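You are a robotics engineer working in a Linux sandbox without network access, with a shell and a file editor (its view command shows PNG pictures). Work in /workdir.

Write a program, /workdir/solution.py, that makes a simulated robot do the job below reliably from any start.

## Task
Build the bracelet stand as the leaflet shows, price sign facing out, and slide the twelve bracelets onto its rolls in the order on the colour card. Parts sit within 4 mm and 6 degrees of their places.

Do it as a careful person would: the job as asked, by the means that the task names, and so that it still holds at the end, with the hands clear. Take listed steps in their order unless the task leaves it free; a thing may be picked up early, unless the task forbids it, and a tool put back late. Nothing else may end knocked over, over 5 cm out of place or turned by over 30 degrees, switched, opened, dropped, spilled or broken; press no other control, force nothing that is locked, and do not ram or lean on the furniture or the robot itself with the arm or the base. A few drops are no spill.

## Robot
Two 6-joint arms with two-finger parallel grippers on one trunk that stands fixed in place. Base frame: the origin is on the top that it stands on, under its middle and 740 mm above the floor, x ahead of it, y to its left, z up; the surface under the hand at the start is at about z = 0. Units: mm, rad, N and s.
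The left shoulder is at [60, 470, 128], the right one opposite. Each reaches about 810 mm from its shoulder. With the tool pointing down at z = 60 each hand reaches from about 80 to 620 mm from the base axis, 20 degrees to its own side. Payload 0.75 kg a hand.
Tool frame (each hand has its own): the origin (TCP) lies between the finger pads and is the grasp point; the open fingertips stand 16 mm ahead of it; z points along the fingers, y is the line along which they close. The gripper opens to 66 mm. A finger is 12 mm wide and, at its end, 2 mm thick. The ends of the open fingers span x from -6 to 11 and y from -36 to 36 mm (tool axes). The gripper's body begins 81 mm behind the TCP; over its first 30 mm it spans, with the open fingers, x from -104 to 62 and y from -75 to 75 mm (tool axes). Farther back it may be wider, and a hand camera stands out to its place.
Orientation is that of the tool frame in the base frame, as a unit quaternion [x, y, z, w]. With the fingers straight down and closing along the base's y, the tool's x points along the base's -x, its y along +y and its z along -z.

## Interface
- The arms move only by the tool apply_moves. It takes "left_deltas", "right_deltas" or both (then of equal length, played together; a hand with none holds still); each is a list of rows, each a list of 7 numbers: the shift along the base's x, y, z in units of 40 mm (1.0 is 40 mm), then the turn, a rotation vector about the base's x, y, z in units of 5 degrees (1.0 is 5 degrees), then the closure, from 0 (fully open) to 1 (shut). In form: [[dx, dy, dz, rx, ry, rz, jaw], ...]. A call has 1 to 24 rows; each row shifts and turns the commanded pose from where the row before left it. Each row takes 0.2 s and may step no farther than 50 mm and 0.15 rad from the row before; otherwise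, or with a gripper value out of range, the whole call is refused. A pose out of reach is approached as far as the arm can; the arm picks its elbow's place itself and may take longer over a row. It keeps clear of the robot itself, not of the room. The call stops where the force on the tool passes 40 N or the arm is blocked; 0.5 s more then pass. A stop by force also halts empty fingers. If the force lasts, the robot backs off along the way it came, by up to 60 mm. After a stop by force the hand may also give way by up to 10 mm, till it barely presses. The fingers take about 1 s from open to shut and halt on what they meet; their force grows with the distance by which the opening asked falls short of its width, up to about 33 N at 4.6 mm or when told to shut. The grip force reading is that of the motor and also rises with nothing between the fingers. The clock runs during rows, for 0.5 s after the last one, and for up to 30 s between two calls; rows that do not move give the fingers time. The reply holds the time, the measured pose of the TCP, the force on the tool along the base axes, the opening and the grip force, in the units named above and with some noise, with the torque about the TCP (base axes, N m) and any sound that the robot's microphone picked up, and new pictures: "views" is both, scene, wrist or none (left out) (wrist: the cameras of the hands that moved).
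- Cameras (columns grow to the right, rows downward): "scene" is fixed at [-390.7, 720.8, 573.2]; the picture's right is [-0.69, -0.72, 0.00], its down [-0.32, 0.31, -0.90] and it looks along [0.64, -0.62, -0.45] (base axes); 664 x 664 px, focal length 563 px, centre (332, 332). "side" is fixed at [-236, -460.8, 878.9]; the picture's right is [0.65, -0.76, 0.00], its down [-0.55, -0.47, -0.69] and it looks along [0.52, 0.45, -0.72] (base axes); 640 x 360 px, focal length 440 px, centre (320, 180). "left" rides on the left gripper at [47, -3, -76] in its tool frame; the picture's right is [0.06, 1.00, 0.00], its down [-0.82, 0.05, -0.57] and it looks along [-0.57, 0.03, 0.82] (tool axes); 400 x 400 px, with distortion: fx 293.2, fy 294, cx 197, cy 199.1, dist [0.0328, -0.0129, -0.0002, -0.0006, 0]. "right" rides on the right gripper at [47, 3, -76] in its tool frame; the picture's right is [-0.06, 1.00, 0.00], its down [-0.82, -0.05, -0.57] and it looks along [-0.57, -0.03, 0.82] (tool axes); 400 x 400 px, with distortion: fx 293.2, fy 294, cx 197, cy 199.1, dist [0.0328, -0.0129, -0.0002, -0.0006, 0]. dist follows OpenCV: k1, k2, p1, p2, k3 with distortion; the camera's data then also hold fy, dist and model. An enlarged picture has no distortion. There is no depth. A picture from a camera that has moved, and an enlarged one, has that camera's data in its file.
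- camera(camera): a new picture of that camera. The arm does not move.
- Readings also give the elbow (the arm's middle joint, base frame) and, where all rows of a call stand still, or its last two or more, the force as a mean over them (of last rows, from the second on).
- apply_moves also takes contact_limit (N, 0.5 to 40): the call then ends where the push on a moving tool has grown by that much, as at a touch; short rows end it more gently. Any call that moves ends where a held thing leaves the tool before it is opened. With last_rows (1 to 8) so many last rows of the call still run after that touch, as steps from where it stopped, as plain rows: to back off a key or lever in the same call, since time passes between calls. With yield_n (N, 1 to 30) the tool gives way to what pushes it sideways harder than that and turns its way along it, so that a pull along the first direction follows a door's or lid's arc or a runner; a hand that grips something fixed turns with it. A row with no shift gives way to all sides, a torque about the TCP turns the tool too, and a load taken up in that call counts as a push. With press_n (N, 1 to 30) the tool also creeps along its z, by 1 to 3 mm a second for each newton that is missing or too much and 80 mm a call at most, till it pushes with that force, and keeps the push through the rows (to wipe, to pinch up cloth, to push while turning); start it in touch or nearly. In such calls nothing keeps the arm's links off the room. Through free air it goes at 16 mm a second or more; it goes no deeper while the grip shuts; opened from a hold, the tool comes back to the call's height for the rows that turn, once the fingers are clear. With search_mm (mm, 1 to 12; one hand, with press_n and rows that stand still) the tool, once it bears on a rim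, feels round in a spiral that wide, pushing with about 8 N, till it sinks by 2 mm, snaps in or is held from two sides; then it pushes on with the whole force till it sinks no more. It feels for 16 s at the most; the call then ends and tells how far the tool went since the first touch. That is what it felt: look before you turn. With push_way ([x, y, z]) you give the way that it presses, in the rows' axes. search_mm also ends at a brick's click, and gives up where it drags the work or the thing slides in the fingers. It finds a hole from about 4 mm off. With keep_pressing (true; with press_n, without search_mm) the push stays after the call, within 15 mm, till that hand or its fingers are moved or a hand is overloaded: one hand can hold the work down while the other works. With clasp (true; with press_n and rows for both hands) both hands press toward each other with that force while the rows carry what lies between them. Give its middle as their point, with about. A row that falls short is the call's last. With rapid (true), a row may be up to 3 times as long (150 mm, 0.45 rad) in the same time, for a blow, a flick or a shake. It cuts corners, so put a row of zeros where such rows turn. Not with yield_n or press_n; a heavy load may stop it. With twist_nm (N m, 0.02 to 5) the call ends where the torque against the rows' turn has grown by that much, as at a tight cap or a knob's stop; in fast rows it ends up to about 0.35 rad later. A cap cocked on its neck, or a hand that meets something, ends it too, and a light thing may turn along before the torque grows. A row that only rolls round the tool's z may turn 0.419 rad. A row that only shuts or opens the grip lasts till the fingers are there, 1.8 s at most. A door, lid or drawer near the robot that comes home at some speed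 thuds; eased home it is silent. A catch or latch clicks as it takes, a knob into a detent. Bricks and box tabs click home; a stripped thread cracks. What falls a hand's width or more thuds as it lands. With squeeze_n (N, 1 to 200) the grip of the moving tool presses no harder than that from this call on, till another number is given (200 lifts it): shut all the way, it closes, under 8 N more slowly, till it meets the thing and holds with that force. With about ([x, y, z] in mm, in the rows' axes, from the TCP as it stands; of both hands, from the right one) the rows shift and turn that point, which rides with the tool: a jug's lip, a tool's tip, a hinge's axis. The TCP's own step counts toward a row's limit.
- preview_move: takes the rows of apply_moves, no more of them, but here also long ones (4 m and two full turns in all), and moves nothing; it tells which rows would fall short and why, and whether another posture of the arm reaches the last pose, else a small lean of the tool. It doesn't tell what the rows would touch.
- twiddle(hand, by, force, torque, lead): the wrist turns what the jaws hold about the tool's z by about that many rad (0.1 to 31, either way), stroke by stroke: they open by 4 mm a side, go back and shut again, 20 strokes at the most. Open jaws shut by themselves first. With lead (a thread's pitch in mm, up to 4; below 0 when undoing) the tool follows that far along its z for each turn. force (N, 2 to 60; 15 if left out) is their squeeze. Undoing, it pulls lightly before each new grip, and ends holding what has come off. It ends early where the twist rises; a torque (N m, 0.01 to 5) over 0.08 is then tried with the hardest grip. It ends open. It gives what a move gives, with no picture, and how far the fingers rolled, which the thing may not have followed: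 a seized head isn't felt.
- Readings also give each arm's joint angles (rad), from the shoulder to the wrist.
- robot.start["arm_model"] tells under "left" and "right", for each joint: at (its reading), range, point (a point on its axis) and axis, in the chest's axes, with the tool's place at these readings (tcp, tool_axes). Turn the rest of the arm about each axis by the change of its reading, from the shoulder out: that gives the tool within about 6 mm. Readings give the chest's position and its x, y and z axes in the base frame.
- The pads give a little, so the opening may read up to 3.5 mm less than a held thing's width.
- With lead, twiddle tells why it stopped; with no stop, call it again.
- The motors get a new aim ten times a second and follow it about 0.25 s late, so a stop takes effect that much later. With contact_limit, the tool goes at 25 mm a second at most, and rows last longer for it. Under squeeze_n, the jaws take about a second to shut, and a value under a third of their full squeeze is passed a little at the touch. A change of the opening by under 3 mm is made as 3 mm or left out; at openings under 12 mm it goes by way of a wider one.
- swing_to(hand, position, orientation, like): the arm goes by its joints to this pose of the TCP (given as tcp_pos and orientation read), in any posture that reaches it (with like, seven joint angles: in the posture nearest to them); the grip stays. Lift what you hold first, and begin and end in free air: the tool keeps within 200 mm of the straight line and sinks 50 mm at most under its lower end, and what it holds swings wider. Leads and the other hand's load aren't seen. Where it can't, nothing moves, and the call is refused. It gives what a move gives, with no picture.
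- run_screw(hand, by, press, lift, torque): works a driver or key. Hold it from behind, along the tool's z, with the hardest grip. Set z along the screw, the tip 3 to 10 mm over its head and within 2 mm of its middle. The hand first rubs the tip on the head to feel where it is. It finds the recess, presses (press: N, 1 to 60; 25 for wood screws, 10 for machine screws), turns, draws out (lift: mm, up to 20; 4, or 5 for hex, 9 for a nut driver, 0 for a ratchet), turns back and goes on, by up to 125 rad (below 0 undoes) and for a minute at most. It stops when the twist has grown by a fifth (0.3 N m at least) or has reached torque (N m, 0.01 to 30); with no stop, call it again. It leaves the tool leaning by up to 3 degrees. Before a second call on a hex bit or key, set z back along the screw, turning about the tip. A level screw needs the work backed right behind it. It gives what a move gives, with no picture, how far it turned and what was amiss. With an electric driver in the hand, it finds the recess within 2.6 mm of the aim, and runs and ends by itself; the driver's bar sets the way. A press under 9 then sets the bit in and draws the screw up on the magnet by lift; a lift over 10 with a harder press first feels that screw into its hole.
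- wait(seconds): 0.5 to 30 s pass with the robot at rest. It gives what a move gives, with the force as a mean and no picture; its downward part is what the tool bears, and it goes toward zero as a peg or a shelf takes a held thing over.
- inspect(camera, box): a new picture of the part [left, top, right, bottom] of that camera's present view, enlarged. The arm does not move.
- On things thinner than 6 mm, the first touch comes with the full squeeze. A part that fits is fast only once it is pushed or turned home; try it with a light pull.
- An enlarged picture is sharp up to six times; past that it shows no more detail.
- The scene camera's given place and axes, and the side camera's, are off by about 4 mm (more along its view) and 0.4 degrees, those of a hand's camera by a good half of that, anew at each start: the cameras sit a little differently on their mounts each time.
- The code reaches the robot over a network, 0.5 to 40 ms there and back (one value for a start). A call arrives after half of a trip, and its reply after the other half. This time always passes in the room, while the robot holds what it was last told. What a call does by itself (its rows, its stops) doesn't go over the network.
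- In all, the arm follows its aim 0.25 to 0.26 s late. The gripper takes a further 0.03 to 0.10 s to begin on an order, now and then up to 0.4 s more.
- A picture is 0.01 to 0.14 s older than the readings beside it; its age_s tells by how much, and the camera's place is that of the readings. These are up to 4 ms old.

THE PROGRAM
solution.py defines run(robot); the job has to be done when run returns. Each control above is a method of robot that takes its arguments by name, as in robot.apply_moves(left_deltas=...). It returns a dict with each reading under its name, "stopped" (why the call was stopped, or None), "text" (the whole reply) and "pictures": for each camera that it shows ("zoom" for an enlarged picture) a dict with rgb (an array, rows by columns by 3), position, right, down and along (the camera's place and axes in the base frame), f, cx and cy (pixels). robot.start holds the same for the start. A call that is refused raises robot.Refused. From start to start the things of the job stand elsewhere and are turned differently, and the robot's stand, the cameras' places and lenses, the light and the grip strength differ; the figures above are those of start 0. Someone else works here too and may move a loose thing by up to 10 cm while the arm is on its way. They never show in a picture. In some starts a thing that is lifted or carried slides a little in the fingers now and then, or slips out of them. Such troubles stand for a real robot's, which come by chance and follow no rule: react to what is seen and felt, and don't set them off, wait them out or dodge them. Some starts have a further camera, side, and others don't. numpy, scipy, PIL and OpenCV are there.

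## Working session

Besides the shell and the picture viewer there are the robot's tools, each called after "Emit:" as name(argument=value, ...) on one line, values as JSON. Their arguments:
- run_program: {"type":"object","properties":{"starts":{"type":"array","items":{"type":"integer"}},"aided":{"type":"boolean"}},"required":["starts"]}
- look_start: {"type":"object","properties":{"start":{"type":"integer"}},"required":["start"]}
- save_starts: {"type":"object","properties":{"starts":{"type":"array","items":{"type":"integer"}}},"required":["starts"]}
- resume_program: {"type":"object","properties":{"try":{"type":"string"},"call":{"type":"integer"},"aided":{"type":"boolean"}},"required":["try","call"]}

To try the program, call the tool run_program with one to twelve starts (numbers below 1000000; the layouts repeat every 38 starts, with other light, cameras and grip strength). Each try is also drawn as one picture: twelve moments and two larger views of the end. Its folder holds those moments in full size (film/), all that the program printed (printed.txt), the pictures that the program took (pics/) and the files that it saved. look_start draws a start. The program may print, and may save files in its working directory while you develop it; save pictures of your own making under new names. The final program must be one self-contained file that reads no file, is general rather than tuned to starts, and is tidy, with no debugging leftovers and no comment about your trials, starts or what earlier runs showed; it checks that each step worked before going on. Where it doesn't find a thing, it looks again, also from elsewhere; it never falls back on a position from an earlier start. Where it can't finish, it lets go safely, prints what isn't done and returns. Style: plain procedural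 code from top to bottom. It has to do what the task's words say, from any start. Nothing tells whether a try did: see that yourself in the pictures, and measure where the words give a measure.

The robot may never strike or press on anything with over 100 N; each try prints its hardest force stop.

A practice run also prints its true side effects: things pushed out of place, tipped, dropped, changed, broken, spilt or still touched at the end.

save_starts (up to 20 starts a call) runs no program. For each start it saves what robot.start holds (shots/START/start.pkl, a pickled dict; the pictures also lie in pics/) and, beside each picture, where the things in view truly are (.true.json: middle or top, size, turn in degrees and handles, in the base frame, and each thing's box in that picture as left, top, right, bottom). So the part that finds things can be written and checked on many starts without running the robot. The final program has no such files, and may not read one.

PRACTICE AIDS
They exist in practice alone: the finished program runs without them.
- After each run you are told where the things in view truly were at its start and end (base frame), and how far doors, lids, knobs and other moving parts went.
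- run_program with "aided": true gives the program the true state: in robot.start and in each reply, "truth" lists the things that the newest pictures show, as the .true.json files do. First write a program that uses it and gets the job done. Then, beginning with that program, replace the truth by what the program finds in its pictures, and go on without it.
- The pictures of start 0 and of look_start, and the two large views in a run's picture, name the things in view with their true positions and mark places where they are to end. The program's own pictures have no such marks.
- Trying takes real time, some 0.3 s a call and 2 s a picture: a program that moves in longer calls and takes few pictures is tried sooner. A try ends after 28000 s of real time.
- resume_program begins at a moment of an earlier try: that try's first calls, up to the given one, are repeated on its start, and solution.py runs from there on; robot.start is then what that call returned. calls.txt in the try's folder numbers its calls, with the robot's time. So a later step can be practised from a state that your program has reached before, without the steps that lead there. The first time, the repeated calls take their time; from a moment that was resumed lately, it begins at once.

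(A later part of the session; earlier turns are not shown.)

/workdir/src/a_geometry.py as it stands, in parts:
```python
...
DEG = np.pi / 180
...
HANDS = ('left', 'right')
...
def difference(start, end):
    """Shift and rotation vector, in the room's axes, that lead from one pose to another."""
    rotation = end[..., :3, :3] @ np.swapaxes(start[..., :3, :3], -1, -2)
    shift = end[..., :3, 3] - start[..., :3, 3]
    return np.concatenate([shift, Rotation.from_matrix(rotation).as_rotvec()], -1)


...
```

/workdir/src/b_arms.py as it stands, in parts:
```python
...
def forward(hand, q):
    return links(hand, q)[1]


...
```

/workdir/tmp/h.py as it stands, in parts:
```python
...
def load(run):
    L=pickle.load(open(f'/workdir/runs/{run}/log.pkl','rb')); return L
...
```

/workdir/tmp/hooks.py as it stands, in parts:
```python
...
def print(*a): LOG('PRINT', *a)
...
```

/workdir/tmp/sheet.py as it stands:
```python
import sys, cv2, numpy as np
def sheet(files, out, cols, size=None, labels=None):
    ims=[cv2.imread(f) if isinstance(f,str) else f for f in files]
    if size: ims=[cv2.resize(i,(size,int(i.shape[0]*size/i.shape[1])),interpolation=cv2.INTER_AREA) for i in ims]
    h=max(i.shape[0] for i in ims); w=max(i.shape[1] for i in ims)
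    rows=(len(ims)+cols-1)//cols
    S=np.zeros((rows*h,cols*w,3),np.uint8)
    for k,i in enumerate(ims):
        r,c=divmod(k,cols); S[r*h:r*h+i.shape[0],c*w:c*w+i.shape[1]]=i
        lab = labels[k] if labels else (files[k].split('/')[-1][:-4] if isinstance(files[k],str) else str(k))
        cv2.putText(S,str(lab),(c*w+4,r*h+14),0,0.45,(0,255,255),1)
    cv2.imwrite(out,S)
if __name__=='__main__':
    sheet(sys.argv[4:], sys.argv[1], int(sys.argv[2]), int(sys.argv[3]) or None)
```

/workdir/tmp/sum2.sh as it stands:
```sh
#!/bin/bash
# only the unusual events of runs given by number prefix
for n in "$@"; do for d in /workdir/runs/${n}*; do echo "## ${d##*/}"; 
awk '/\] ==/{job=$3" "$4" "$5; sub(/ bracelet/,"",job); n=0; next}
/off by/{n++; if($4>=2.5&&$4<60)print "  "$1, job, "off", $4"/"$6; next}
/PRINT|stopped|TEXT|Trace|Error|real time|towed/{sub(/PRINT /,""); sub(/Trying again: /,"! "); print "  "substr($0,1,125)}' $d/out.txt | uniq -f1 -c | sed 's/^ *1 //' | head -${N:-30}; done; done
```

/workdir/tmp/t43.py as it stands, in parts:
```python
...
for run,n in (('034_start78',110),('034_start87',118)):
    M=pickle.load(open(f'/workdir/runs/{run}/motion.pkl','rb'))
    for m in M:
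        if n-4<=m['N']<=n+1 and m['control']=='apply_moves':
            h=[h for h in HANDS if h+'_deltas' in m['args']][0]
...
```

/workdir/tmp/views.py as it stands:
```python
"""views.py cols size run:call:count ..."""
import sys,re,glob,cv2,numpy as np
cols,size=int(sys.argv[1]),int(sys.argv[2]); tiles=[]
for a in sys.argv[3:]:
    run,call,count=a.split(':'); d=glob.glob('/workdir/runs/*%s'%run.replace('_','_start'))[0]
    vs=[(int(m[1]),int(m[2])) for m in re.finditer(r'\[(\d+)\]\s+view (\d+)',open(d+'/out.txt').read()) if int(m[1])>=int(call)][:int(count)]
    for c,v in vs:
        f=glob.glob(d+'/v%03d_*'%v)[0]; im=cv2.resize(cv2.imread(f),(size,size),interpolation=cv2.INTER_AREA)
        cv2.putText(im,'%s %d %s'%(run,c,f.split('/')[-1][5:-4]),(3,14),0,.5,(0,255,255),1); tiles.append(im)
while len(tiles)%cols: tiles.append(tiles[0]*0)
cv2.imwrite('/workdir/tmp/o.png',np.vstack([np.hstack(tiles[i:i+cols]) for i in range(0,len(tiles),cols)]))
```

Emit:
run_program(starts=[20,21,22,23,24,25,26,27])

```text
start 20: the program ran to its end; ended at 1472 s after 685 calls; force stops 0; side effects: none; picture: runs/037_start20/film.png
truly, at the start (base frame, mm): weighted stand base middle [378.0, 1.0, 15.0], turned -86.0 degrees; short oak post middle [499.0, 241.0, 57.0], turned -89.0 degrees; velvet roll middle [395.0, -250.0, 21.0], turned -90.0 degrees; studded bracelet middle [515.0, 139.0, 10.0], turned -7.0 degrees; studded bracelet middle [193.0, 291.0, 10.0], turned 175.0 degrees; studded bracelet middle [178.0, 146.0, 10.0], turned -165.0 degrees; studded bracelet middle [251.0, -460.0, 10.0], turned -176.0 degrees; studded bracelet middle [473.0, -127.0, 10.0], turned 53.0 degrees; studded bracelet middle [365.0, -394.0, 10.0],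 turned -173.0 degrees; tall oak post middle [498.0, 305.0, 95.0], turned -89.0 degrees; velvet roll middle [482.0, -331.0, 21.0], turned -75.0 degrees; studded bracelet middle [324.0, 411.0, 10.0], turned -62.0 degrees; studded bracelet middle [383.0, 126.0, 10.0], turned 1.0 degrees; studded bracelet middle [415.0, 335.0, 10.0], turned -173.0 degrees; studded bracelet middle [348.0, -120.0, 10.0], turned 76.0 degrees; studded bracelet middle [509.0, -195.0, 10.0], turned -52.0 degrees
truly, at the end (base frame, mm): weighted stand base middle [378.0, 1.0, 15.0], turned -86.0 degrees; short oak post middle [343.0, -1.0, 61.0], turned -86.0 degrees; velvet roll middle [344.0, -1.0, 116.0], turned -87.0 degrees; studded bracelet middle [339.0, 69.0, 109.0], turned 94.0 degrees; studded bracelet middle [340.0, 49.0, 109.0], turned 93.0 degrees; studded bracelet middle [342.0, 27.0, 109.0], turned 93.0 degrees; studded bracelet middle [345.0, -30.0, 109.0], turned -86.0 degrees; studded bracelet middle [347.0, -52.0, 109.0], turned -87.0 degrees; studded bracelet middle [348.0, -74.0, 109.0], turned -87.0 degrees; tall oak post middle [443.0, 6.0, 99.0], turned -85.0 degrees; velvet roll middle [443.0, 6.0, 191.0], turned 94.0 degrees; studded bracelet middle [437.0, 77.0, 184.0], turned 94.0 degrees; studded bracelet middle [439.0, 55.0, 184.0], turned 94.0 degrees; studded bracelet middle [441.0, 33.0, 184.0], turned 96.0 degrees; studded bracelet middle [445.0, -22.0, 184.0], turned -86.0 degrees; studded bracelet middle [447.0, -44.0, 184.0], turned -86.0 degrees

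start 21: the program ran to its end; ended at 1540 s after 686 calls; force stops 0; side effects: none; picture: runs/037_start21/film.png
truly, at the start (base frame, mm): weighted stand base middle [281.0, -6.0, 15.0], turned 42.0 degrees; short oak post middle [462.0, 263.0, 57.0], turned -89.0 degrees; velvet roll middle [369.0, -247.0, 21.0], turned -92.0 degrees; studded bracelet middle [542.0, 295.0, 10.0], turned 58.0 degrees; studded bracelet middle [495.0, 182.0, 10.0], turned -177.0 degrees; studded bracelet middle [210.0, 408.0, 10.0], turned 73.0 degrees; studded bracelet middle [364.0, -444.0, 10.0], turned -168.0 degrees; studded bracelet middle [73.0, -173.0, 10.0], turned -2.0 degrees; studded bracelet middle [495.0, -126.0, 10.0], turned 118.0 degrees; tall oak post middle [461.0, 327.0, 95.0], turned -89.0 degrees; velvet roll middle [472.0, -301.0, 21.0], turned -108.0 degrees; studded bracelet middle [382.0, 383.0, 10.0], turned 149.0 degrees; studded bracelet middle [94.0, 286.0, 10.0], turned -64.0 degrees; studded bracelet middle [191.0, 189.0, 10.0], turned -170.0 degrees; studded bracelet middle [105.0, -265.0, 10.0], turned -149.0 degrees; studded bracelet middle [559.0, -40.0, 10.0], turned -5.0 degrees
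truly, at the end (base frame, mm): weighted stand base middle [281.0, -6.0, 15.0], turned 42.0 degrees; short oak post middle [304.0, -32.0, 61.0], turned 132.0 degrees; velvet roll middle [304.0, -32.0, 116.0], turned -138.0 degrees; studded bracelet middle [274.0, 75.0, 184.0], turned 42.0 degrees; studded bracelet middle [290.0, 89.0, 184.0], turned 42.0 degrees; studded bracelet middle [257.0, 60.0, 184.0], turned 41.0 degrees; studded bracelet middle [183.0, -7.0, 184.0], turned -138.0 degrees; studded bracelet middle [215.0, 22.0, 184.0], turned -138.0 degrees; studded bracelet middle [200.0, 9.0, 184.0], turned -138.0 degrees; tall oak post middle [237.0, 42.0, 99.0], turned -138.0 degrees; velvet roll middle [237.0, 42.0, 191.0], turned -138.0 degrees; studded bracelet middle [326.0, -12.0, 109.0], turned 44.0 degrees; studded bracelet middle [358.0, 17.0, 109.0], turned 43.0 degrees; studded bracelet middle [341.0, 2.0, 109.0], turned 43.0 degrees; studded bracelet middle [284.0, -51.0, 109.0], turned -138.0 degrees; studded bracelet middle [252.0, -80.0, 109.0], turned -138.0 degrees

start 22: the program ran to its end; ended at 1632 s after 752 calls; force stops 0; side effects: none; picture: runs/037_start22/film.png
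truly, at the start (base frame, mm): weighted stand base middle [395.0, 100.0, 15.0], turned -90.0 degrees; short oak post middle [479.0, 335.0, 57.0], turned -98.0 degrees; velvet roll middle [395.0, -150.0, 21.0], turned -90.0 degrees; studded bracelet middle [393.0, 309.0, 10.0], turned 125.0 degrees; studded bracelet middle [521.0, 234.0, 10.0], turned 124.0 degrees; studded bracelet middle [389.0, 425.0, 10.0], turned 139.0 degrees; studded bracelet middle [326.0, -293.0, 10.0], turned 120.0 degrees; studded bracelet middle [290.0, -195.0, 32.0], turned -90.0 degrees; studded bracelet middle [156.0, -270.0, 10.0], turned 16.0 degrees; tall oak post middle [488.0, 399.0, 95.0], turned -98.0 degrees; velvet roll middle [482.0, -181.0, 21.0], turned -75.0 degrees; studded bracelet middle [127.0, 213.0, 10.0], turned -99.0 degrees; studded bracelet middle [197.0, 323.0, 10.0], turned -66.0 degrees; studded bracelet middle [244.0, 99.0, 10.0], turned -4.0 degrees; studded bracelet middle [470.0, -37.0, 10.0], turned -46.0 degrees; studded bracelet middle [148.0, -40.0, 10.0], turned 92.0 degrees
truly, at the end (base frame, mm): weighted stand base middle [395.0, 100.0, 15.0], turned -90.0 degrees; short oak post middle [360.0, 100.0, 61.0], turned 90.0 degrees; velvet roll middle [360.0, 101.0, 116.0], turned -90.0 degrees; studded bracelet middle [359.0, 172.0, 109.0], turned 90.0 degrees; studded bracelet middle [360.0, 152.0, 109.0], turned 90.0 degrees; studded bracelet middle [360.0, 128.0, 109.0], turned 90.0 degrees; studded bracelet middle [360.0, 72.0, 109.0], turned -91.0 degrees; studded bracelet middle [360.0, 51.0, 109.0], turned -90.0 degrees; studded bracelet middle [360.0, 30.0, 109.0], turned -90.0 degrees; tall oak post middle [460.0, 100.0, 99.0],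 turned 90.0 degrees; velvet roll middle [460.0, 100.0, 191.0], turned -90.0 degrees; studded bracelet middle [460.0, 174.0, 184.0], turned 89.0 degrees; studded bracelet middle [460.0, 149.0, 184.0], turned 90.0 degrees; studded bracelet middle [460.0, 128.0, 184.0], turned 91.0 degrees; studded bracelet middle [460.0, 72.0, 184.0], turned -90.0 degrees; studded bracelet middle [460.0, 51.0, 184.0], turned -90.0 degrees

start 23: the program ran to its end; ended at 1729 s after 785 calls; force stops 1, the hardest at 46 N; side effects: none; picture: runs/037_start23/film.png
truly, at the start (base frame, mm): weighted stand base middle [330.0, -45.0, 15.0], turned 173.0 degrees; short oak post middle [429.0, 190.0, 57.0], turned -94.0 degrees; velvet roll middle [339.0, -271.0, 21.0], turned -99.0 degrees; studded bracelet middle [514.0, 343.0, 10.0], turned 23.0 degrees; studded bracelet middle [479.0, 98.0, 10.0], turned 172.0 degrees; studded bracelet middle [383.0, 115.0, 10.0], turned -30.0 degrees; studded bracelet middle [198.0, -402.0, 28.0], turned -127.0 degrees; studded bracelet middle [240.0, -345.0, 32.0], turned -90.0 degrees; studded bracelet middle [370.0, -472.0, 10.0], turned 87.0 degrees; tall oak post middle [434.0, 254.0, 95.0], turned -94.0 degrees; velvet roll middle [421.0, -304.0, 21.0], turned -97.0 degrees; studded bracelet middle [332.0, 205.0, 10.0], turned 64.0 degrees; studded bracelet middle [309.0, 375.0, 10.0], turned -111.0 degrees; studded bracelet middle [95.0, -42.0, 10.0], turned 0.0 degrees; studded bracelet middle [129.0, -321.0, 10.0], turned -61.0 degrees; studded bracelet middle [149.0, -152.0, 10.0], turned -120.0 degrees
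truly, at the end (base frame, mm): weighted stand base middle [317.0, -26.0, 15.0], turned 160.0 degrees; short oak post middle [329.0, 6.0, 61.0], turned -110.0 degrees; velvet roll middle [329.0, 7.0, 116.0], turned -20.0 degrees; studded bracelet middle [248.0, -71.0, 184.0], turned 161.0 degrees; studded bracelet middle [225.0, -63.0, 184.0], turned 160.0 degrees; studded bracelet middle [269.0, -78.0, 184.0], turned 160.0 degrees; studded bracelet middle [303.0, 16.0, 109.0], turned -20.0 degrees; studded bracelet middle [282.0, 23.0, 109.0], turned -20.0 degrees; studded bracelet middle [342.0, -104.0, 184.0], turned -20.0 degrees; tall oak post middle [294.0, -87.0, 99.0], turned -20.0 degrees; velvet roll middle [294.0, -87.0, 191.0], turned 160.0 degrees; studded bracelet middle [363.0, -112.0, 184.0], turned 160.0 degrees; studded bracelet middle [262.0, 31.0, 109.0], turned 161.0 degrees; studded bracelet middle [320.0, -96.0, 184.0], turned -19.0 degrees; studded bracelet middle [355.0, -3.0, 109.0], turned -18.0 degrees; studded bracelet middle [398.0, -18.0, 109.0], turned -19.0 degrees

start 24: the program ran to its end; ended at 1887 s after 861 calls; force stops 0; side effects: none; picture: runs/037_start24/film.png
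truly, at the start (base frame, mm): weighted stand base middle [395.0, 0.0, 15.0], turned -90.0 degrees; short oak post middle [535.0, 248.0, 57.0], turned -70.0 degrees; velvet roll middle [395.0, -250.0, 21.0], turned -90.0 degrees; studded bracelet middle [179.0, 162.0, 10.0], turned 76.0 degrees; studded bracelet middle [418.0, 288.0, 10.0], turned 19.0 degrees; studded bracelet middle [463.0, 415.0, 10.0], turned 86.0 degrees; studded bracelet middle [591.0, 66.0, 10.0], turned 6.0 degrees; studded bracelet middle [118.0, -310.0, 10.0], turned -139.0 degrees; studded bracelet middle [111.0, -127.0, 10.0], turned 104.0 degrees; tall oak post middle [513.0, 308.0, 95.0], turned -70.0 degrees; velvet roll middle [484.0, -215.0, 21.0], turned 105.0 degrees; studded bracelet middle [141.0, 277.0, 10.0], turned -167.0 degrees; studded bracelet middle [354.0, 112.0, 10.0], turned -138.0 degrees; studded bracelet middle [352.0, 252.0, 28.0], turned -175.0 degrees; studded bracelet middle [397.0, -407.0, 10.0], turned 146.0 degrees; studded bracelet middle [203.0, -95.0, 10.0], turned 149.0 degrees
truly, at the end (base frame, mm): weighted stand base middle [395.0, 0.0, 15.0], turned -90.0 degrees; short oak post middle [360.0, 0.0, 61.0], turned 180.0 degrees; velvet roll middle [360.0, 0.0, 116.0], turned 90.0 degrees; studded bracelet middle [360.0, 72.0, 109.0], turned 90.0 degrees; studded bracelet middle [360.0, 49.0, 109.0], turned 91.0 degrees; studded bracelet middle [360.0, 28.0, 109.0], turned 91.0 degrees; studded bracelet middle [360.0, -27.0, 109.0], turned 90.0 degrees; studded bracelet middle [360.0, -50.0, 109.0], turned -90.0 degrees; studded bracelet middle [360.0, -72.0, 109.0], turned -90.0 degrees; tall oak post middle [460.0, 0.0, 99.0], turned -90.0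 degrees; velvet roll middle [460.0, 0.0, 191.0], turned 90.0 degrees; studded bracelet middle [460.0, 72.0, 184.0], turned 90.0 degrees; studded bracelet middle [460.0, 50.0, 184.0], turned 90.0 degrees; studded bracelet middle [460.0, 27.0, 184.0], turned 90.0 degrees; studded bracelet middle [460.0, -27.0, 184.0], turned -90.0 degrees; studded bracelet middle [460.0, -50.0, 184.0], turned -90.0 degrees

start 25: the program ran to its end; ended at 1706 s after 768 calls; force stops 0; side effects: none; picture: runs/037_start25/film.png
truly, at the start (base frame, mm): weighted stand base middle [395.0, 0.0, 15.0], turned -90.0 degrees; short oak post middle [476.0, 212.0, 57.0], turned -89.0 degrees; velvet roll middle [363.0, -205.0, 21.0], turned -93.0 degrees; studded bracelet middle [229.0, 50.0, 10.0], turned 138.0 degrees; studded bracelet middle [379.0, 197.0, 10.0], turned 40.0 degrees; studded bracelet middle [170.0, 174.0, 10.0], turned -139.0 degrees; studded bracelet middle [475.0, -232.0, 10.0], turned -151.0 degrees; studded bracelet middle [329.0, -355.0, 28.0], turned -44.0 degrees; studded bracelet middle [326.0, -452.0, 10.0], turned -156.0 degrees; tall oak post middle [475.0, 276.0, 95.0], turned -89.0 degrees; velvet roll middle [206.0, -352.0, 21.0], turned -88.0 degrees; studded bracelet middle [556.0, 185.0, 10.0], turned 132.0 degrees; studded bracelet middle [203.0, 315.0, 10.0], turned -166.0 degrees; studded bracelet middle [515.0, 122.0, 10.0], turned 4.0 degrees; studded bracelet middle [476.0, -123.0, 10.0], turned 140.0 degrees; studded bracelet middle [206.0, -81.0, 10.0], turned 59.0 degrees
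truly, at the end (base frame, mm): weighted stand base middle [395.0, 0.0, 15.0], turned -90.0 degrees; short oak post middle [360.0, 0.0, 61.0], turned 180.0 degrees; velvet roll middle [460.0, 0.0, 191.0], turned -90.0 degrees; studded bracelet middle [361.0, 71.0, 109.0], turned 90.0 degrees; studded bracelet middle [361.0, 50.0, 109.0], turned 90.0 degrees; studded bracelet middle [360.0, 29.0, 109.0], turned 90.0 degrees; studded bracelet middle [360.0, -28.0, 109.0], turned -90.0 degrees; studded bracelet middle [360.0, -50.0, 109.0], turned -91.0 degrees; studded bracelet middle [360.0, -72.0, 109.0], turned -91.0 degrees; tall oak post middle [460.0, 0.0, 99.0], turned -90.0 degrees; velvet roll middle [360.0, 0.0, 116.0], turned 90.0 degrees; studded bracelet middle [460.0, 71.0, 184.0], turned 90.0 degrees; studded bracelet middle [460.0, 49.0, 184.0], turned 91.0 degrees; studded bracelet middle [460.0, 27.0, 184.0], turned 91.0 degrees; studded bracelet middle [460.0, -29.0, 184.0], turned -90.0 degrees; studded bracelet middle [460.0, -49.0, 184.0], turned -90.0 degrees

start 26: the program ran to its end; ended at 2331 s after 1040 calls; force stops 0; side effects: none; picture: runs/037_start26/film.png
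truly, at the start (base frame, mm): weighted stand base middle [370.0, 19.0, 15.0], turned 1.0 degrees; short oak post middle [478.0, 189.0, 57.0], turned -93.0 degrees; velvet roll middle [387.0, -326.0, 21.0], turned 107.0 degrees; studded bracelet middle [555.0, 397.0, 10.0], turned -174.0 degrees; studded bracelet middle [117.0, 303.0, 10.0], turned -145.0 degrees; studded bracelet middle [516.0, 55.0, 10.0], turned 86.0 degrees; studded bracelet middle [121.0, -56.0, 10.0], turned -138.0 degrees; studded bracelet middle [110.0, -177.0, 10.0], turned -45.0 degrees; studded bracelet middle [382.0, -125.0, 28.0], turned -83.0 degrees; tall oak post middle [481.0, 253.0, 95.0], turned -93.0 degrees; velvet roll middle [470.0, -250.0, 21.0], turned -90.0 degrees; studded bracelet middle [274.0, 393.0, 10.0], turned 120.0 degrees; studded bracelet middle [186.0, 61.0, 10.0], turned -21.0 degrees; studded bracelet middle [164.0, 168.0, 10.0], turned 123.0 degrees; studded bracelet middle [381.0, -175.0, 10.0], turned 41.0 degrees; studded bracelet middle [204.0, -126.0, 10.0], turned 34.0 degrees
truly, at the end (base frame, mm): weighted stand base middle [370.0, 19.0, 15.0], turned 1.0 degrees; short oak post middle [371.0, -16.0, 61.0], turned -178.0 degrees; velvet roll middle [372.0, -15.0, 116.0], turned -178.0 degrees; studded bracelet middle [419.0, 86.0, 184.0], turned 2.0 degrees; studded bracelet middle [441.0, 87.0, 184.0], turned -178.0 degrees; studded bracelet middle [395.0, 85.0, 184.0], turned -178.0 degrees; studded bracelet middle [297.0, 82.0, 184.0], turned -179.0 degrees; studded bracelet middle [422.0, -14.0, 109.0], turned -178.0 degrees; studded bracelet middle [444.0, -13.0, 109.0], turned -178.0 degrees; tall oak post middle [369.0, 84.0, 99.0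], turned -88.0 degrees; velvet roll middle [369.0, 84.0, 191.0], turned 2.0 degrees; studded bracelet middle [401.0, -14.0, 109.0], turned -178.0 degrees; studded bracelet middle [320.0, 83.0, 184.0], turned -179.0 degrees; studded bracelet middle [340.0, 84.0, 184.0], turned -179.0 degrees; studded bracelet middle [343.0, -16.0, 109.0], turned -177.0 degrees; studded bracelet middle [301.0, -18.0, 109.0], turned -178.0 degrees

start 27: the program ran to its end; ended at 1736 s after 772 calls; force stops 0; side effects: none; picture: runs/037_start27/film.png
truly, at the start (base frame, mm): weighted stand base middle [369.0, -34.0, 15.0], turned 94.0 degrees; short oak post middle [534.0, 194.0, 57.0], turned -90.0 degrees; velvet roll middle [400.0, -229.0, 21.0], turned -87.0 degrees; studded bracelet middle [419.0, 342.0, 10.0], turned 179.0 degrees; studded bracelet middle [448.0, 247.0, 10.0], turned 150.0 degrees; studded bracelet middle [492.0, 97.0, 10.0], turned 66.0 degrees; studded bracelet middle [154.0, -272.0, 10.0], turned -164.0 degrees; studded bracelet middle [209.0, -399.0, 10.0], turned -86.0 degrees; studded bracelet middle [171.0, -129.0, 10.0], turned 111.0 degrees; tall oak post middle [533.0, 258.0, 95.0], turned -90.0 degrees; velvet roll middle [463.0, -248.0, 21.0], turned -89.0 degrees; studded bracelet middle [145.0, 318.0, 10.0], turned -166.0 degrees; studded bracelet middle [134.0, 134.0, 10.0], turned 93.0 degrees; studded bracelet middle [244.0, 99.0, 10.0], turned -61.0 degrees; studded bracelet middle [303.0, -304.0, 32.0], turned -93.0 degrees; studded bracelet middle [310.0, -154.0, 32.0], turned -93.0 degrees
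truly, at the end (base frame, mm): weighted stand base middle [273.0, 31.0, 15.0], turned 121.0 degrees; short oak post middle [303.0, 49.0, 61.0], turned 121.0 degrees; velvet roll middle [303.0, 49.0, 116.0], turned 121.0 degrees; studded bracelet middle [191.0, 39.0, 184.0], turned 121.0 degrees; studded bracelet middle [180.0, 58.0, 184.0], turned 122.0 degrees; studded bracelet middle [202.0, 22.0, 184.0], turned 122.0 degrees; studded bracelet middle [255.0, -66.0, 184.0], turned -59.0 degrees; studded bracelet middle [231.0, -26.0, 184.0], turned -59.0 degrees; studded bracelet middle [242.0, -45.0, 184.0], turned -59.0 degrees; tall oak post middle [217.0, -3.0, 99.0], turned -149.0 degrees; velvet roll middle [217.0, -3.0, 191.0], turned 121.0 degrees; studded bracelet middle [288.0, 73.0, 109.0], turned 121.0 degrees; studded bracelet middle [265.0, 112.0, 109.0], turned 125.0 degrees; studded bracelet middle [277.0, 91.0, 109.0], turned -59.0 degrees; studded bracelet middle [317.0, 26.0, 109.0], turned -58.0 degrees; studded bracelet middle [340.0, -12.0, 109.0], turned -59.0 degrees
```

```bash
cd /workdir; N=24 tmp/sum2.sh 037 | grep -v "real time" | cut -c1-120
```

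```text
## 037_start20
  [62] Moving the yellow bracelet to a handier spot.
  [683] The stand is built.
## 037_start21
  [624] Moving the sign to a handier spot.
  [633] ! the right arm cannot reach
  [635] Moving the sign to a handier spot.
  [684] The stand is built.
## 037_start22
  [59] Moving the yellow bracelet to a handier spot.
  [89] ! the sign is not where it was
  [91] Looking for the sign
  [101] ! the sign is not where it was
  [103] Looking for the sign
  [115] ! the short post is not where it was
  [635] ! the orange bracelet is not where it was
  [637] Looking for the orange bracelet
  [750] The stand is built.
## 037_start23
  [70]    towed [321.26 -24.79 158.54] [319.3  -22.72 162.12] [2.9, -6.6, -2.6] 58.7
  [73] Looking for the base
  [77] Moving the green bracelet to a handier spot.
  [177] Moving the yellow bracelet to a handier spot.
  [271] stopped: stopped in row 3 (right hand): the force on the tool passed its limit at 46 N (the readings are from af
  [271] ! the right hand was stopped
  [329] ! the green bracelet has slid in the hand
  [632] Moving the red bracelet to a handier spot.
  [724] Moving the sign to a handier spot.
  [783] The stand is built.
## 037_start24
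  [62] Moving the red bracelet to a handier spot.
  [85] Moving the orange bracelet to a handier spot.
  [106] Moving the purple bracelet to a handier spot.
  [281] red 28 off 3.0/3.0
  [453] purple 72 off 3.1/0.6
  [537] stopped: stopped in row 6 (right hand): the held thing left the tool; the commanded pose is now the measured one
  [537] ! the right hand was stopped
  [539] The roll has slipped out.
  [539] Looking for the roll
      2   [557] ! the roll is not where it was
  [563] Looking for the roll
  [859] The stand is built.
## 037_start25
  [60] Moving the green bracelet to a handier spot.
  [82] Moving the red bracelet to a handier spot.
  [766] The stand is built.
## 037_start26
  [62] Moving the yellow bracelet to a handier spot.
  [81] Moving the sign to a handier spot.
  [104] ! the short post is not where it was
  [106] Looking for the short post
  [230] Moving the red bracelet to a handier spot.
  [320] Moving the green bracelet to a handier spot.
  [502] Moving the roll to a handier spot.
  [603] Moving the yellow bracelet to a handier spot.
  [700] Moving the teal bracelet to a handier spot.
  [783] Moving the orange bracelet to a handier spot.
  [840] orange 72 off 2.6/3.0
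  [873] orange 72 off 3.2/0.9
  [905] orange 72 off 4.2/0.4
  [912] Moving the orange bracelet to a handier spot.
  [974] Moving the sign to a handier spot.
  [1038] The stand is built.
## 037_start27
  [63] Moving the green bracelet to a handier spot.
  [90] ! the base is not where it was
  [92] Looking for the base
  [98] ! the green bracelet is not where it was
  [100] Looking for the green bracelet
  [109] Moving the green bracelet to a handier spot.
  [141]    towed [267.54  30.53 120.39] [260.51  32.78 114.21] [7.2, 8.4, -4.0] 58.7
  [144] Looking for the base
  [702] orange 72 off 2.8/1.4
  [770] The stand is built.
```

```bash
cd /workdir; seg(){ awk -v a=$2 -v b=$3 '{c=$1; gsub(/[\[\]]/,"",c); if(c+0>=a&&c+0<=b)print}' runs/$1/out.txt | grep -v "view\|votes" | cut -c1-${W:-135}; }; declare -f seg > tmp/seg.sh; seg 037_start23 252 284; seg 037_start23 322 330;  cat > tmp/t45.py <<'E'
from h import *
run,a,b=sys.argv[1],int(sys.argv[2]),int(sys.argv[3])
M=pickle.load(open(f'/workdir/runs/{run}/motion.pkl','rb'))
for m in M:
    if a<=m['N']<=b and m['control']=='apply_moves':
        h=[h for h in HANDS if h+'_deltas' in m['args']][0]
        d=np.array(m['args'][h+'_deltas'])
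        print(m['N'],h,m['who'][-3:-1],len(d),'cmd',(d[:,:3].sum(0)*40).round(1),(d[:,3:6].sum(0)*5).round(1),'got',(difference(forward(h,m['before'][h]),forward(h,m['after'][h]))/np.repeat([1,DEG],3)).round(1),m['force'][h],'q',m['after'][h])
E
cd tmp; python3 t45.py 037_start23 266 273; cd ..; python3 tmp/views.py 4 380 037_23:255:4
```

```text
[252]    slid 36.0 [ 0.29  0.11 -0.89]
[253]    camera [ 0.23 -0.52  1.63 -0.84  0.33  0.19] share 0.95 doubt 0.19 1
[253]    refit red bracelet [ 0.26 -0.13  0.49 -0.26 -0.71 -0.47] share 0.98 paint 0.84 doubt 0.29
[254]    hung [-0.35 -0.6  -3.01]
[258]    camera [ 0.6   0.16  1.92 -0.01 -0.09 -0.33] share 0.93 doubt 0.24 1
[261]    camera [-0.19  0.12  1.78  0.63  0.21  0.15] share 0.89 doubt 0.17 1
[261]    refit red bracelet [ 0.92 -0.09 -0.63 -0.07 -0.19 -0.71] share 0.80 paint 0.82 doubt 0.16
[263]    off by 0.9 mm 0.3 deg
[263] == orange bracelet -50
[265]    refit rack [ 0.5  -0.22 -0.12  0.27  0.09  0.11] share 0.68 paint 0.89 doubt 0.62
[265]    refit orange bracelet [-3.6   1.53 -0.67 -0.03 -0.07 -0.  ] share 0.98 paint 0.83 doubt 0.73
[268]    refit orange bracelet [14.13  2.4  -4.47  0.69 -0.95 -0.  ] share 0.75 paint 0.86 doubt 0.66
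[271] stopped: stopped in row 3 (right hand): the force on the tool passed its limit at 46 N (the readings are from after the stop); th
[271] PRINT Trying again: the right hand was stopped
[274]    off by 319.4 mm 89.9 deg
[276]    refit rack [-1.41  1.3  -0.27 -0.04 -0.52 -0.41] share 0.96 paint 0.72 doubt 0.55
[276]    refit teal bracelet [ 1.46  1.26 -0.54  0.06  0.2  -0.02] share 0.92 paint 0.91 doubt 0.76
[276]    refit orange bracelet [ 4.14  0.8  -0.53  0.09  0.35  0.  ] share 0.76 paint 0.84 doubt 0.80
[279]    refit orange bracelet [-4.39  0.55  1.27 -0.04 -0.88 -0.01] share 0.88 paint 0.91 doubt 0.46
[282]    at grasp [ 0.27 -0.33  0.67] dislike 0.4444444444444444
[283]    gripped 54.7 11.9
[322]    settle [ 1.8 -1.8  0.2] [-0.1 -0.1 -0.3]
[323]    slid 100.66666666666667 [ 1.79 -1.84  2.09]
[324]    slid 89.33333333333333 [ 0.08  0.35 -0.9 ]
[325]    slid 78.0 [-0.21  0.54  0.78]
[326]    camera [ 0.29 -0.27  2.44  0.31  0.19  0.19] share 0.96 doubt 0.53 1
[326]    refit green bracelet [-1.31  0.23  1.44  0.89  2.38  0.92] share 0.68 paint 0.85 doubt 0.25
[327]    slid 68.0 [ 0.54 -0.43  0.14]
[328]    slid 58.0 [-1.33  0.81 -2.69]
[329]    camera [ 0.07 -0.47  2.77  0.05 -0.88 -0.16] share 0.94 doubt 0.81 1
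[329]    refit green bracelet [ 0.11  0.02 -0.01 -0.05 -0.13 -0.1 ] share 0.87 paint 0.93 doubt 0.29
[329]    slid in hand [ 58.79 -21.4   -1.77   0.2    1.15   0.46] [inf]
[329] PRINT Trying again: the green bracelet has slid in the hand
266 right ['travel', 'follow'] 24 cmd [-94.7  23.8 -18.4] [-24.4 -85.9  35.1] got [-94.1  23.4 -17.5 -25.  -89.5  -4.5] [-1.8, 5.1, -0.8] q [ 1.79 -0.2   2.42 -0.62  1.33  1.82]
267 right ['travel', 'follow'] 10 cmd [-31.7  30.6 -36.7] [17.1 -5.6  8.8] got [-30.7  29.  -36.2  18.1  -5.5   9. ] [1.5, -0.5, -0.5] q [ 2.03 -0.12  2.56 -0.89  1.1   2.33]
269 right ['take', 'move'] 5 cmd [ 34.7   7.1 -27.1] [ 0.2 -1.3 -0.2] got [ 33.8   7.5 -27.    0.1  -1.3  -0.5] [0.7, -1.9, 1.2] q [ 1.89 -0.01  2.6  -1.06  0.97  2.42]
270 right ['take', 'move'] 5 cmd [ 17.8   3.3 -17.6] [0.  0.2 0.4] got [ 14.6   2.9 -16.6  -0.2  -0.1   1.1] [-7.9, -5.7, 10.8] q [ 1.82  0.05  2.62 -1.18  0.9   2.49]
271 right ['take', 'move'] 4 cmd [ 6.5  1.1 -4.6] [ 0.2  0.4 -0.7] got [ 0.8  1.4 -0.1 -0.  -0.1  0.5] [-0.5, -0.3, 2.4] q [ 1.81  0.05  2.62 -1.19  0.89  2.49]
272 left ['recover', '<lambda>'] 4 cmd [0. 0. 0.] [0. 0. 0.] got [0. 0. 0. 0. 0. 0.] [0.6, -0.2, 0.1] q [ 0.01 -0.33  1.67 -0.    1.92 -0.06]
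273 right ['recover', '<lambda>'] 4 cmd [0. 0. 0.] [0. 0. 0.] got [0. 0. 0. 0. 0. 0.] [-0.3, -1.0, 1.2] q [ 1.81  0.06  2.62 -1.19  0.89  2.49]
```

View /workdir/tmp/o.png

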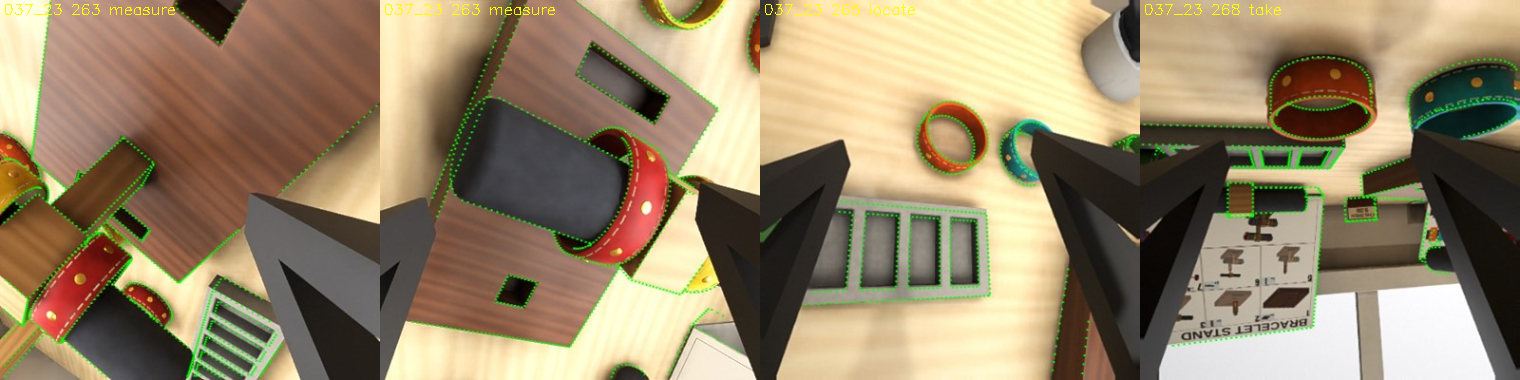

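```bash
cd /workdir; ls; wc -l src/*.py; cat tmp/build.py; ls tries 2>/dev/null | tail -20
```

```text
pics
runs
shots
solution.py
src
start0
tmp
   207 src/a_geometry.py
   109 src/b_arms.py
   210 src/c_pictures.py
   146 src/d_find.py
    61 src/e_calib.py
   225 src/f_motion.py
    84 src/g_survey.py
    92 src/h_grasp.py
   241 src/i_watch.py
   155 src/j_handle.py
   273 src/k_build.py
   172 src/l_room.py
    70 src/m_main.py
  2045 total
"""build.py [final | test file]: assemble solution.py"""
import sys,glob,re
s=''.join(open(f).read() for f in sorted(glob.glob('/workdir/src/*.py')))
if len(sys.argv)>1 and sys.argv[1]=='final':
    s=''.join(l for l in s.splitlines(True) if not re.match(r'\s*(LOG|SHOW|dump)\(',l))
else:
    if len(sys.argv)>1: s+='\n\n'+open(sys.argv[1]).read()
    s+=open('/workdir/tmp/hooks.py').read()
compile(s,'solution.py','exec'); open('/workdir/solution.py','w').write(s); print(len(s.splitlines()),'lines')
```

```bash
cd /workdir; cat src/j_handle.py
```

```text
# ---------------------------------------------------------------- taking and letting go

SQUEEZE = {'bracelet': 14}
# Where a hand that is in among things has to go, in a straight line, before it can travel.
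WAY_OUT = {}
# Room on the table that the base is going to need.
KEEP_FREE = []


def tool_for(thing, pose):
    """The pose of the tool at which the thing that it holds has a given pose."""
    return pose @ inv(thing['grip'])


def take(hand, thing, option, lift):
    """Looks at a thing from close by, grips it and lifts it."""
    go_home(other(hand))
    set_jaw(hand, opening_for(option['width']))
    thing['failed grasps'].append(thing['pose'] @ option['pose'])
    travel(hand, inverse(hand, thing['pose'] @ option['pose'] @ frame(-STAND_OFF * Z)))
    picture, known = look(hand), thing['pose']
    shown = refit(thing, [picture], (4, 4, 3, 1, 1, 3))
    SHOW(picture, 'take')
    seen, thing['pose'] = thing['pose'], known
    if not shown:
        raise Setback('the %s is not where it was' % name_of(thing))
    goal = seen @ option['pose']
    WAY_OUT[hand] = goal @ frame(-STAND_OFF * Z)
    move(hand, goal @ frame(-STAND_OFF / 2 * Z))
    if gap(hand) - option['width'] < 9:
        settle(hand, goal @ frame(-20 * Z), goal[:3, 2], 1.5)
    move(hand, goal @ frame(-5 * Z), speed=10)
    if norm(difference(tool_pose(hand), goal)[:3]) > 11:
        raise Setback('the fingers met something beside the %s' % name_of(thing))
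    move(hand, goal, speed=5)
    LOG('   at grasp', difference(tool_pose(hand), goal)[:3], 'dislike', option['dislike'])
    set_jaw(hand, 0, squeeze_n=SQUEEZE.get(thing['kind'], 200))
    LOG('   gripped', gap(hand), READINGS[hand + '_gripper_force'])
    if not max(option['width'] - 6, 0.5) < gap(hand) < option['width'] + 2.5:
        set_jaw(hand, opening_for(option['width']))
        raise Setback('the fingers did not close on the %s as they should' % name_of(thing))
    thing.update(hand=hand, fitted=False, on=None, width=gap(hand), grip=inv(tool_pose(hand)) @ seen, eye=CAMERA_MOUNT[hand])
    thing['failed grasps'].clear()
    WAY_OUT[hand] = frame(lift) @ tool_pose(hand)
    leave(hand)


def leave(hand):
    if hand in WAY_OUT:
        move(hand, WAY_OUT.pop(hand), speed=12)


def let_go(thing):
    hand = thing['hand']
    thing.update(hand=None, lost=True)
    set_jaw(hand, opening_for(thing['width']))
    WAY_OUT[hand] = tool_pose(hand) @ frame(-STAND_OFF * Z)
    leave(hand)


def recover():
    """Gets the hands out from among the things, and notes what they have lost."""
    for hand in HANDS:
        for action in (lambda: play({hand: []}, rest=4), lambda: leave(hand)):
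            thing = held_by(hand)
            try:
                action()
            except Setback:
                pass
            if thing and gap(hand) < max(thing['width'] - 8, 0.5):
                print('The', name_of(thing), 'has slipped out.')
                thing.update(hand=None, lost=True, pose=on_table(thing['pose'][:3, 3] * (1, 1, 0), RESTS[thing['kind']][0]))


def best_plan(things, lift, place, carry, leeway=0):
    """Cost, hand, thing and grasp for bringing one of the things to a place; each hand prefers its own side."""
    plans = []
    for hand in HANDS:
        for thing in things:
            cost, option = best_grasp(hand, thing, lift, place, carry, leeway)
            plans.append((min(cost, 99) + norm(thing['pose'][:3, 3] - SHOULDER[hand]) / 100, hand, thing, option))
    return min(plans, key=lambda plan: plan[0])


def free_spots(thing):
    """Poses on the table, clear of all else, where a thing could be put down; the handier ones first."""
    places = RANDOM.uniform((110, -400, -np.pi), (520, 400, np.pi), (2500, 3))
    rests = PUT_DOWN[thing['kind']]
    poses = on_table(places, rests[RANDOM.integers(len(rests), size=len(places))])
    points = apply(poses, np.vstack([corners_of(*part[:3]) for part in PARTS[thing['kind']]]))
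    room = np.min([distance_to(near, points * (1, 1, 0) + 10 * Z).min(1) for near in all_but(thing) + KEEP_FREE], 0)
    order = np.argsort(0.5 * np.abs(places[:, 1]) + 0.3 * norm(places[:, :2] - thing['pose'][:2, 3], axis=1) - 4 * room.clip(max=45))
    return poses[order][room[order] > 18]


def put_down(thing, spot):
    """Lowers a held thing until the table bears it."""
    hand = thing['hand']
    spot = easiest(thing, spot, LIFT)
    WAY_OUT.pop(hand, None)
    travel(hand, inverse(hand, tool_for(thing, frame(LIFT) @ spot)))
    WAY_OUT[hand] = tool_pose(hand)
    for height in (20, 10, *range(7, -12, -2)):
        move(hand, tool_for(thing, frame(height * Z) @ spot), speed=8)
        if height < 10 and thing['pose'][2, 3] - spot[2, 3] - height > 2.5:
            break
    let_go(thing)
    thing.update(pose=spot, lost=False)


def easiest(thing, place, carry, leeway=1):
    """Of the poses in which a held thing fills a place, the one that suits the arm best."""
    ways = place @ SYMMETRY[thing['kind']]
    costs = effort(thing['hand'], tool_for(thing, ways), thing['width'], carry, all_but(thing), leeway)
    return ways[costs.argmin()] if costs.min() < np.inf else None


def shift(thing, lift, usable):
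    """Puts a thing down at a free spot; usable tells whether it would do there, given a leeway."""
    print('Moving the', name_of(thing), 'to a handier spot.')
    home, hand = thing['pose'], thing['hand']
    for k, spot in enumerate(free_spots(thing)[:180]):
        leeway = 0.8 * (k // 60)
        plan = None if hand else best_plan([thing], lift, spot, LIFT, leeway)
        if easiest(thing, spot, LIFT, leeway=0) is not None if hand else plan[3]:
            thing['pose'] = spot
            will_do = usable(leeway - 1.5)
            thing['pose'] = home
            if will_do:
                if not hand:
                    take(plan[1], thing, plan[3], lift)
                if easiest(thing, spot, LIFT) is not None:
                    return put_down(thing, spot)
                raise Setback('the %s lies badly in the hand' % name_of(thing))
    raise Setback('the %s is out of reach' % name_of(thing))


def persist(step, task, patience=7):
    """Repeats a step of a task, and starts afresh after each setback. Tells whether the task got done."""
    complaints = []
    for task['round'] in range(30):
        try:
            if the('base')['lost']:
                search(the('base'))
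            if step(task):
                return True
        except (Setback, ValueError) as setback:
            print('Trying again:', setback)
            recover()
            complaints.append(str(setback))
            if complaints.count(complaints[-1]) > patience:
                break
    return False
```

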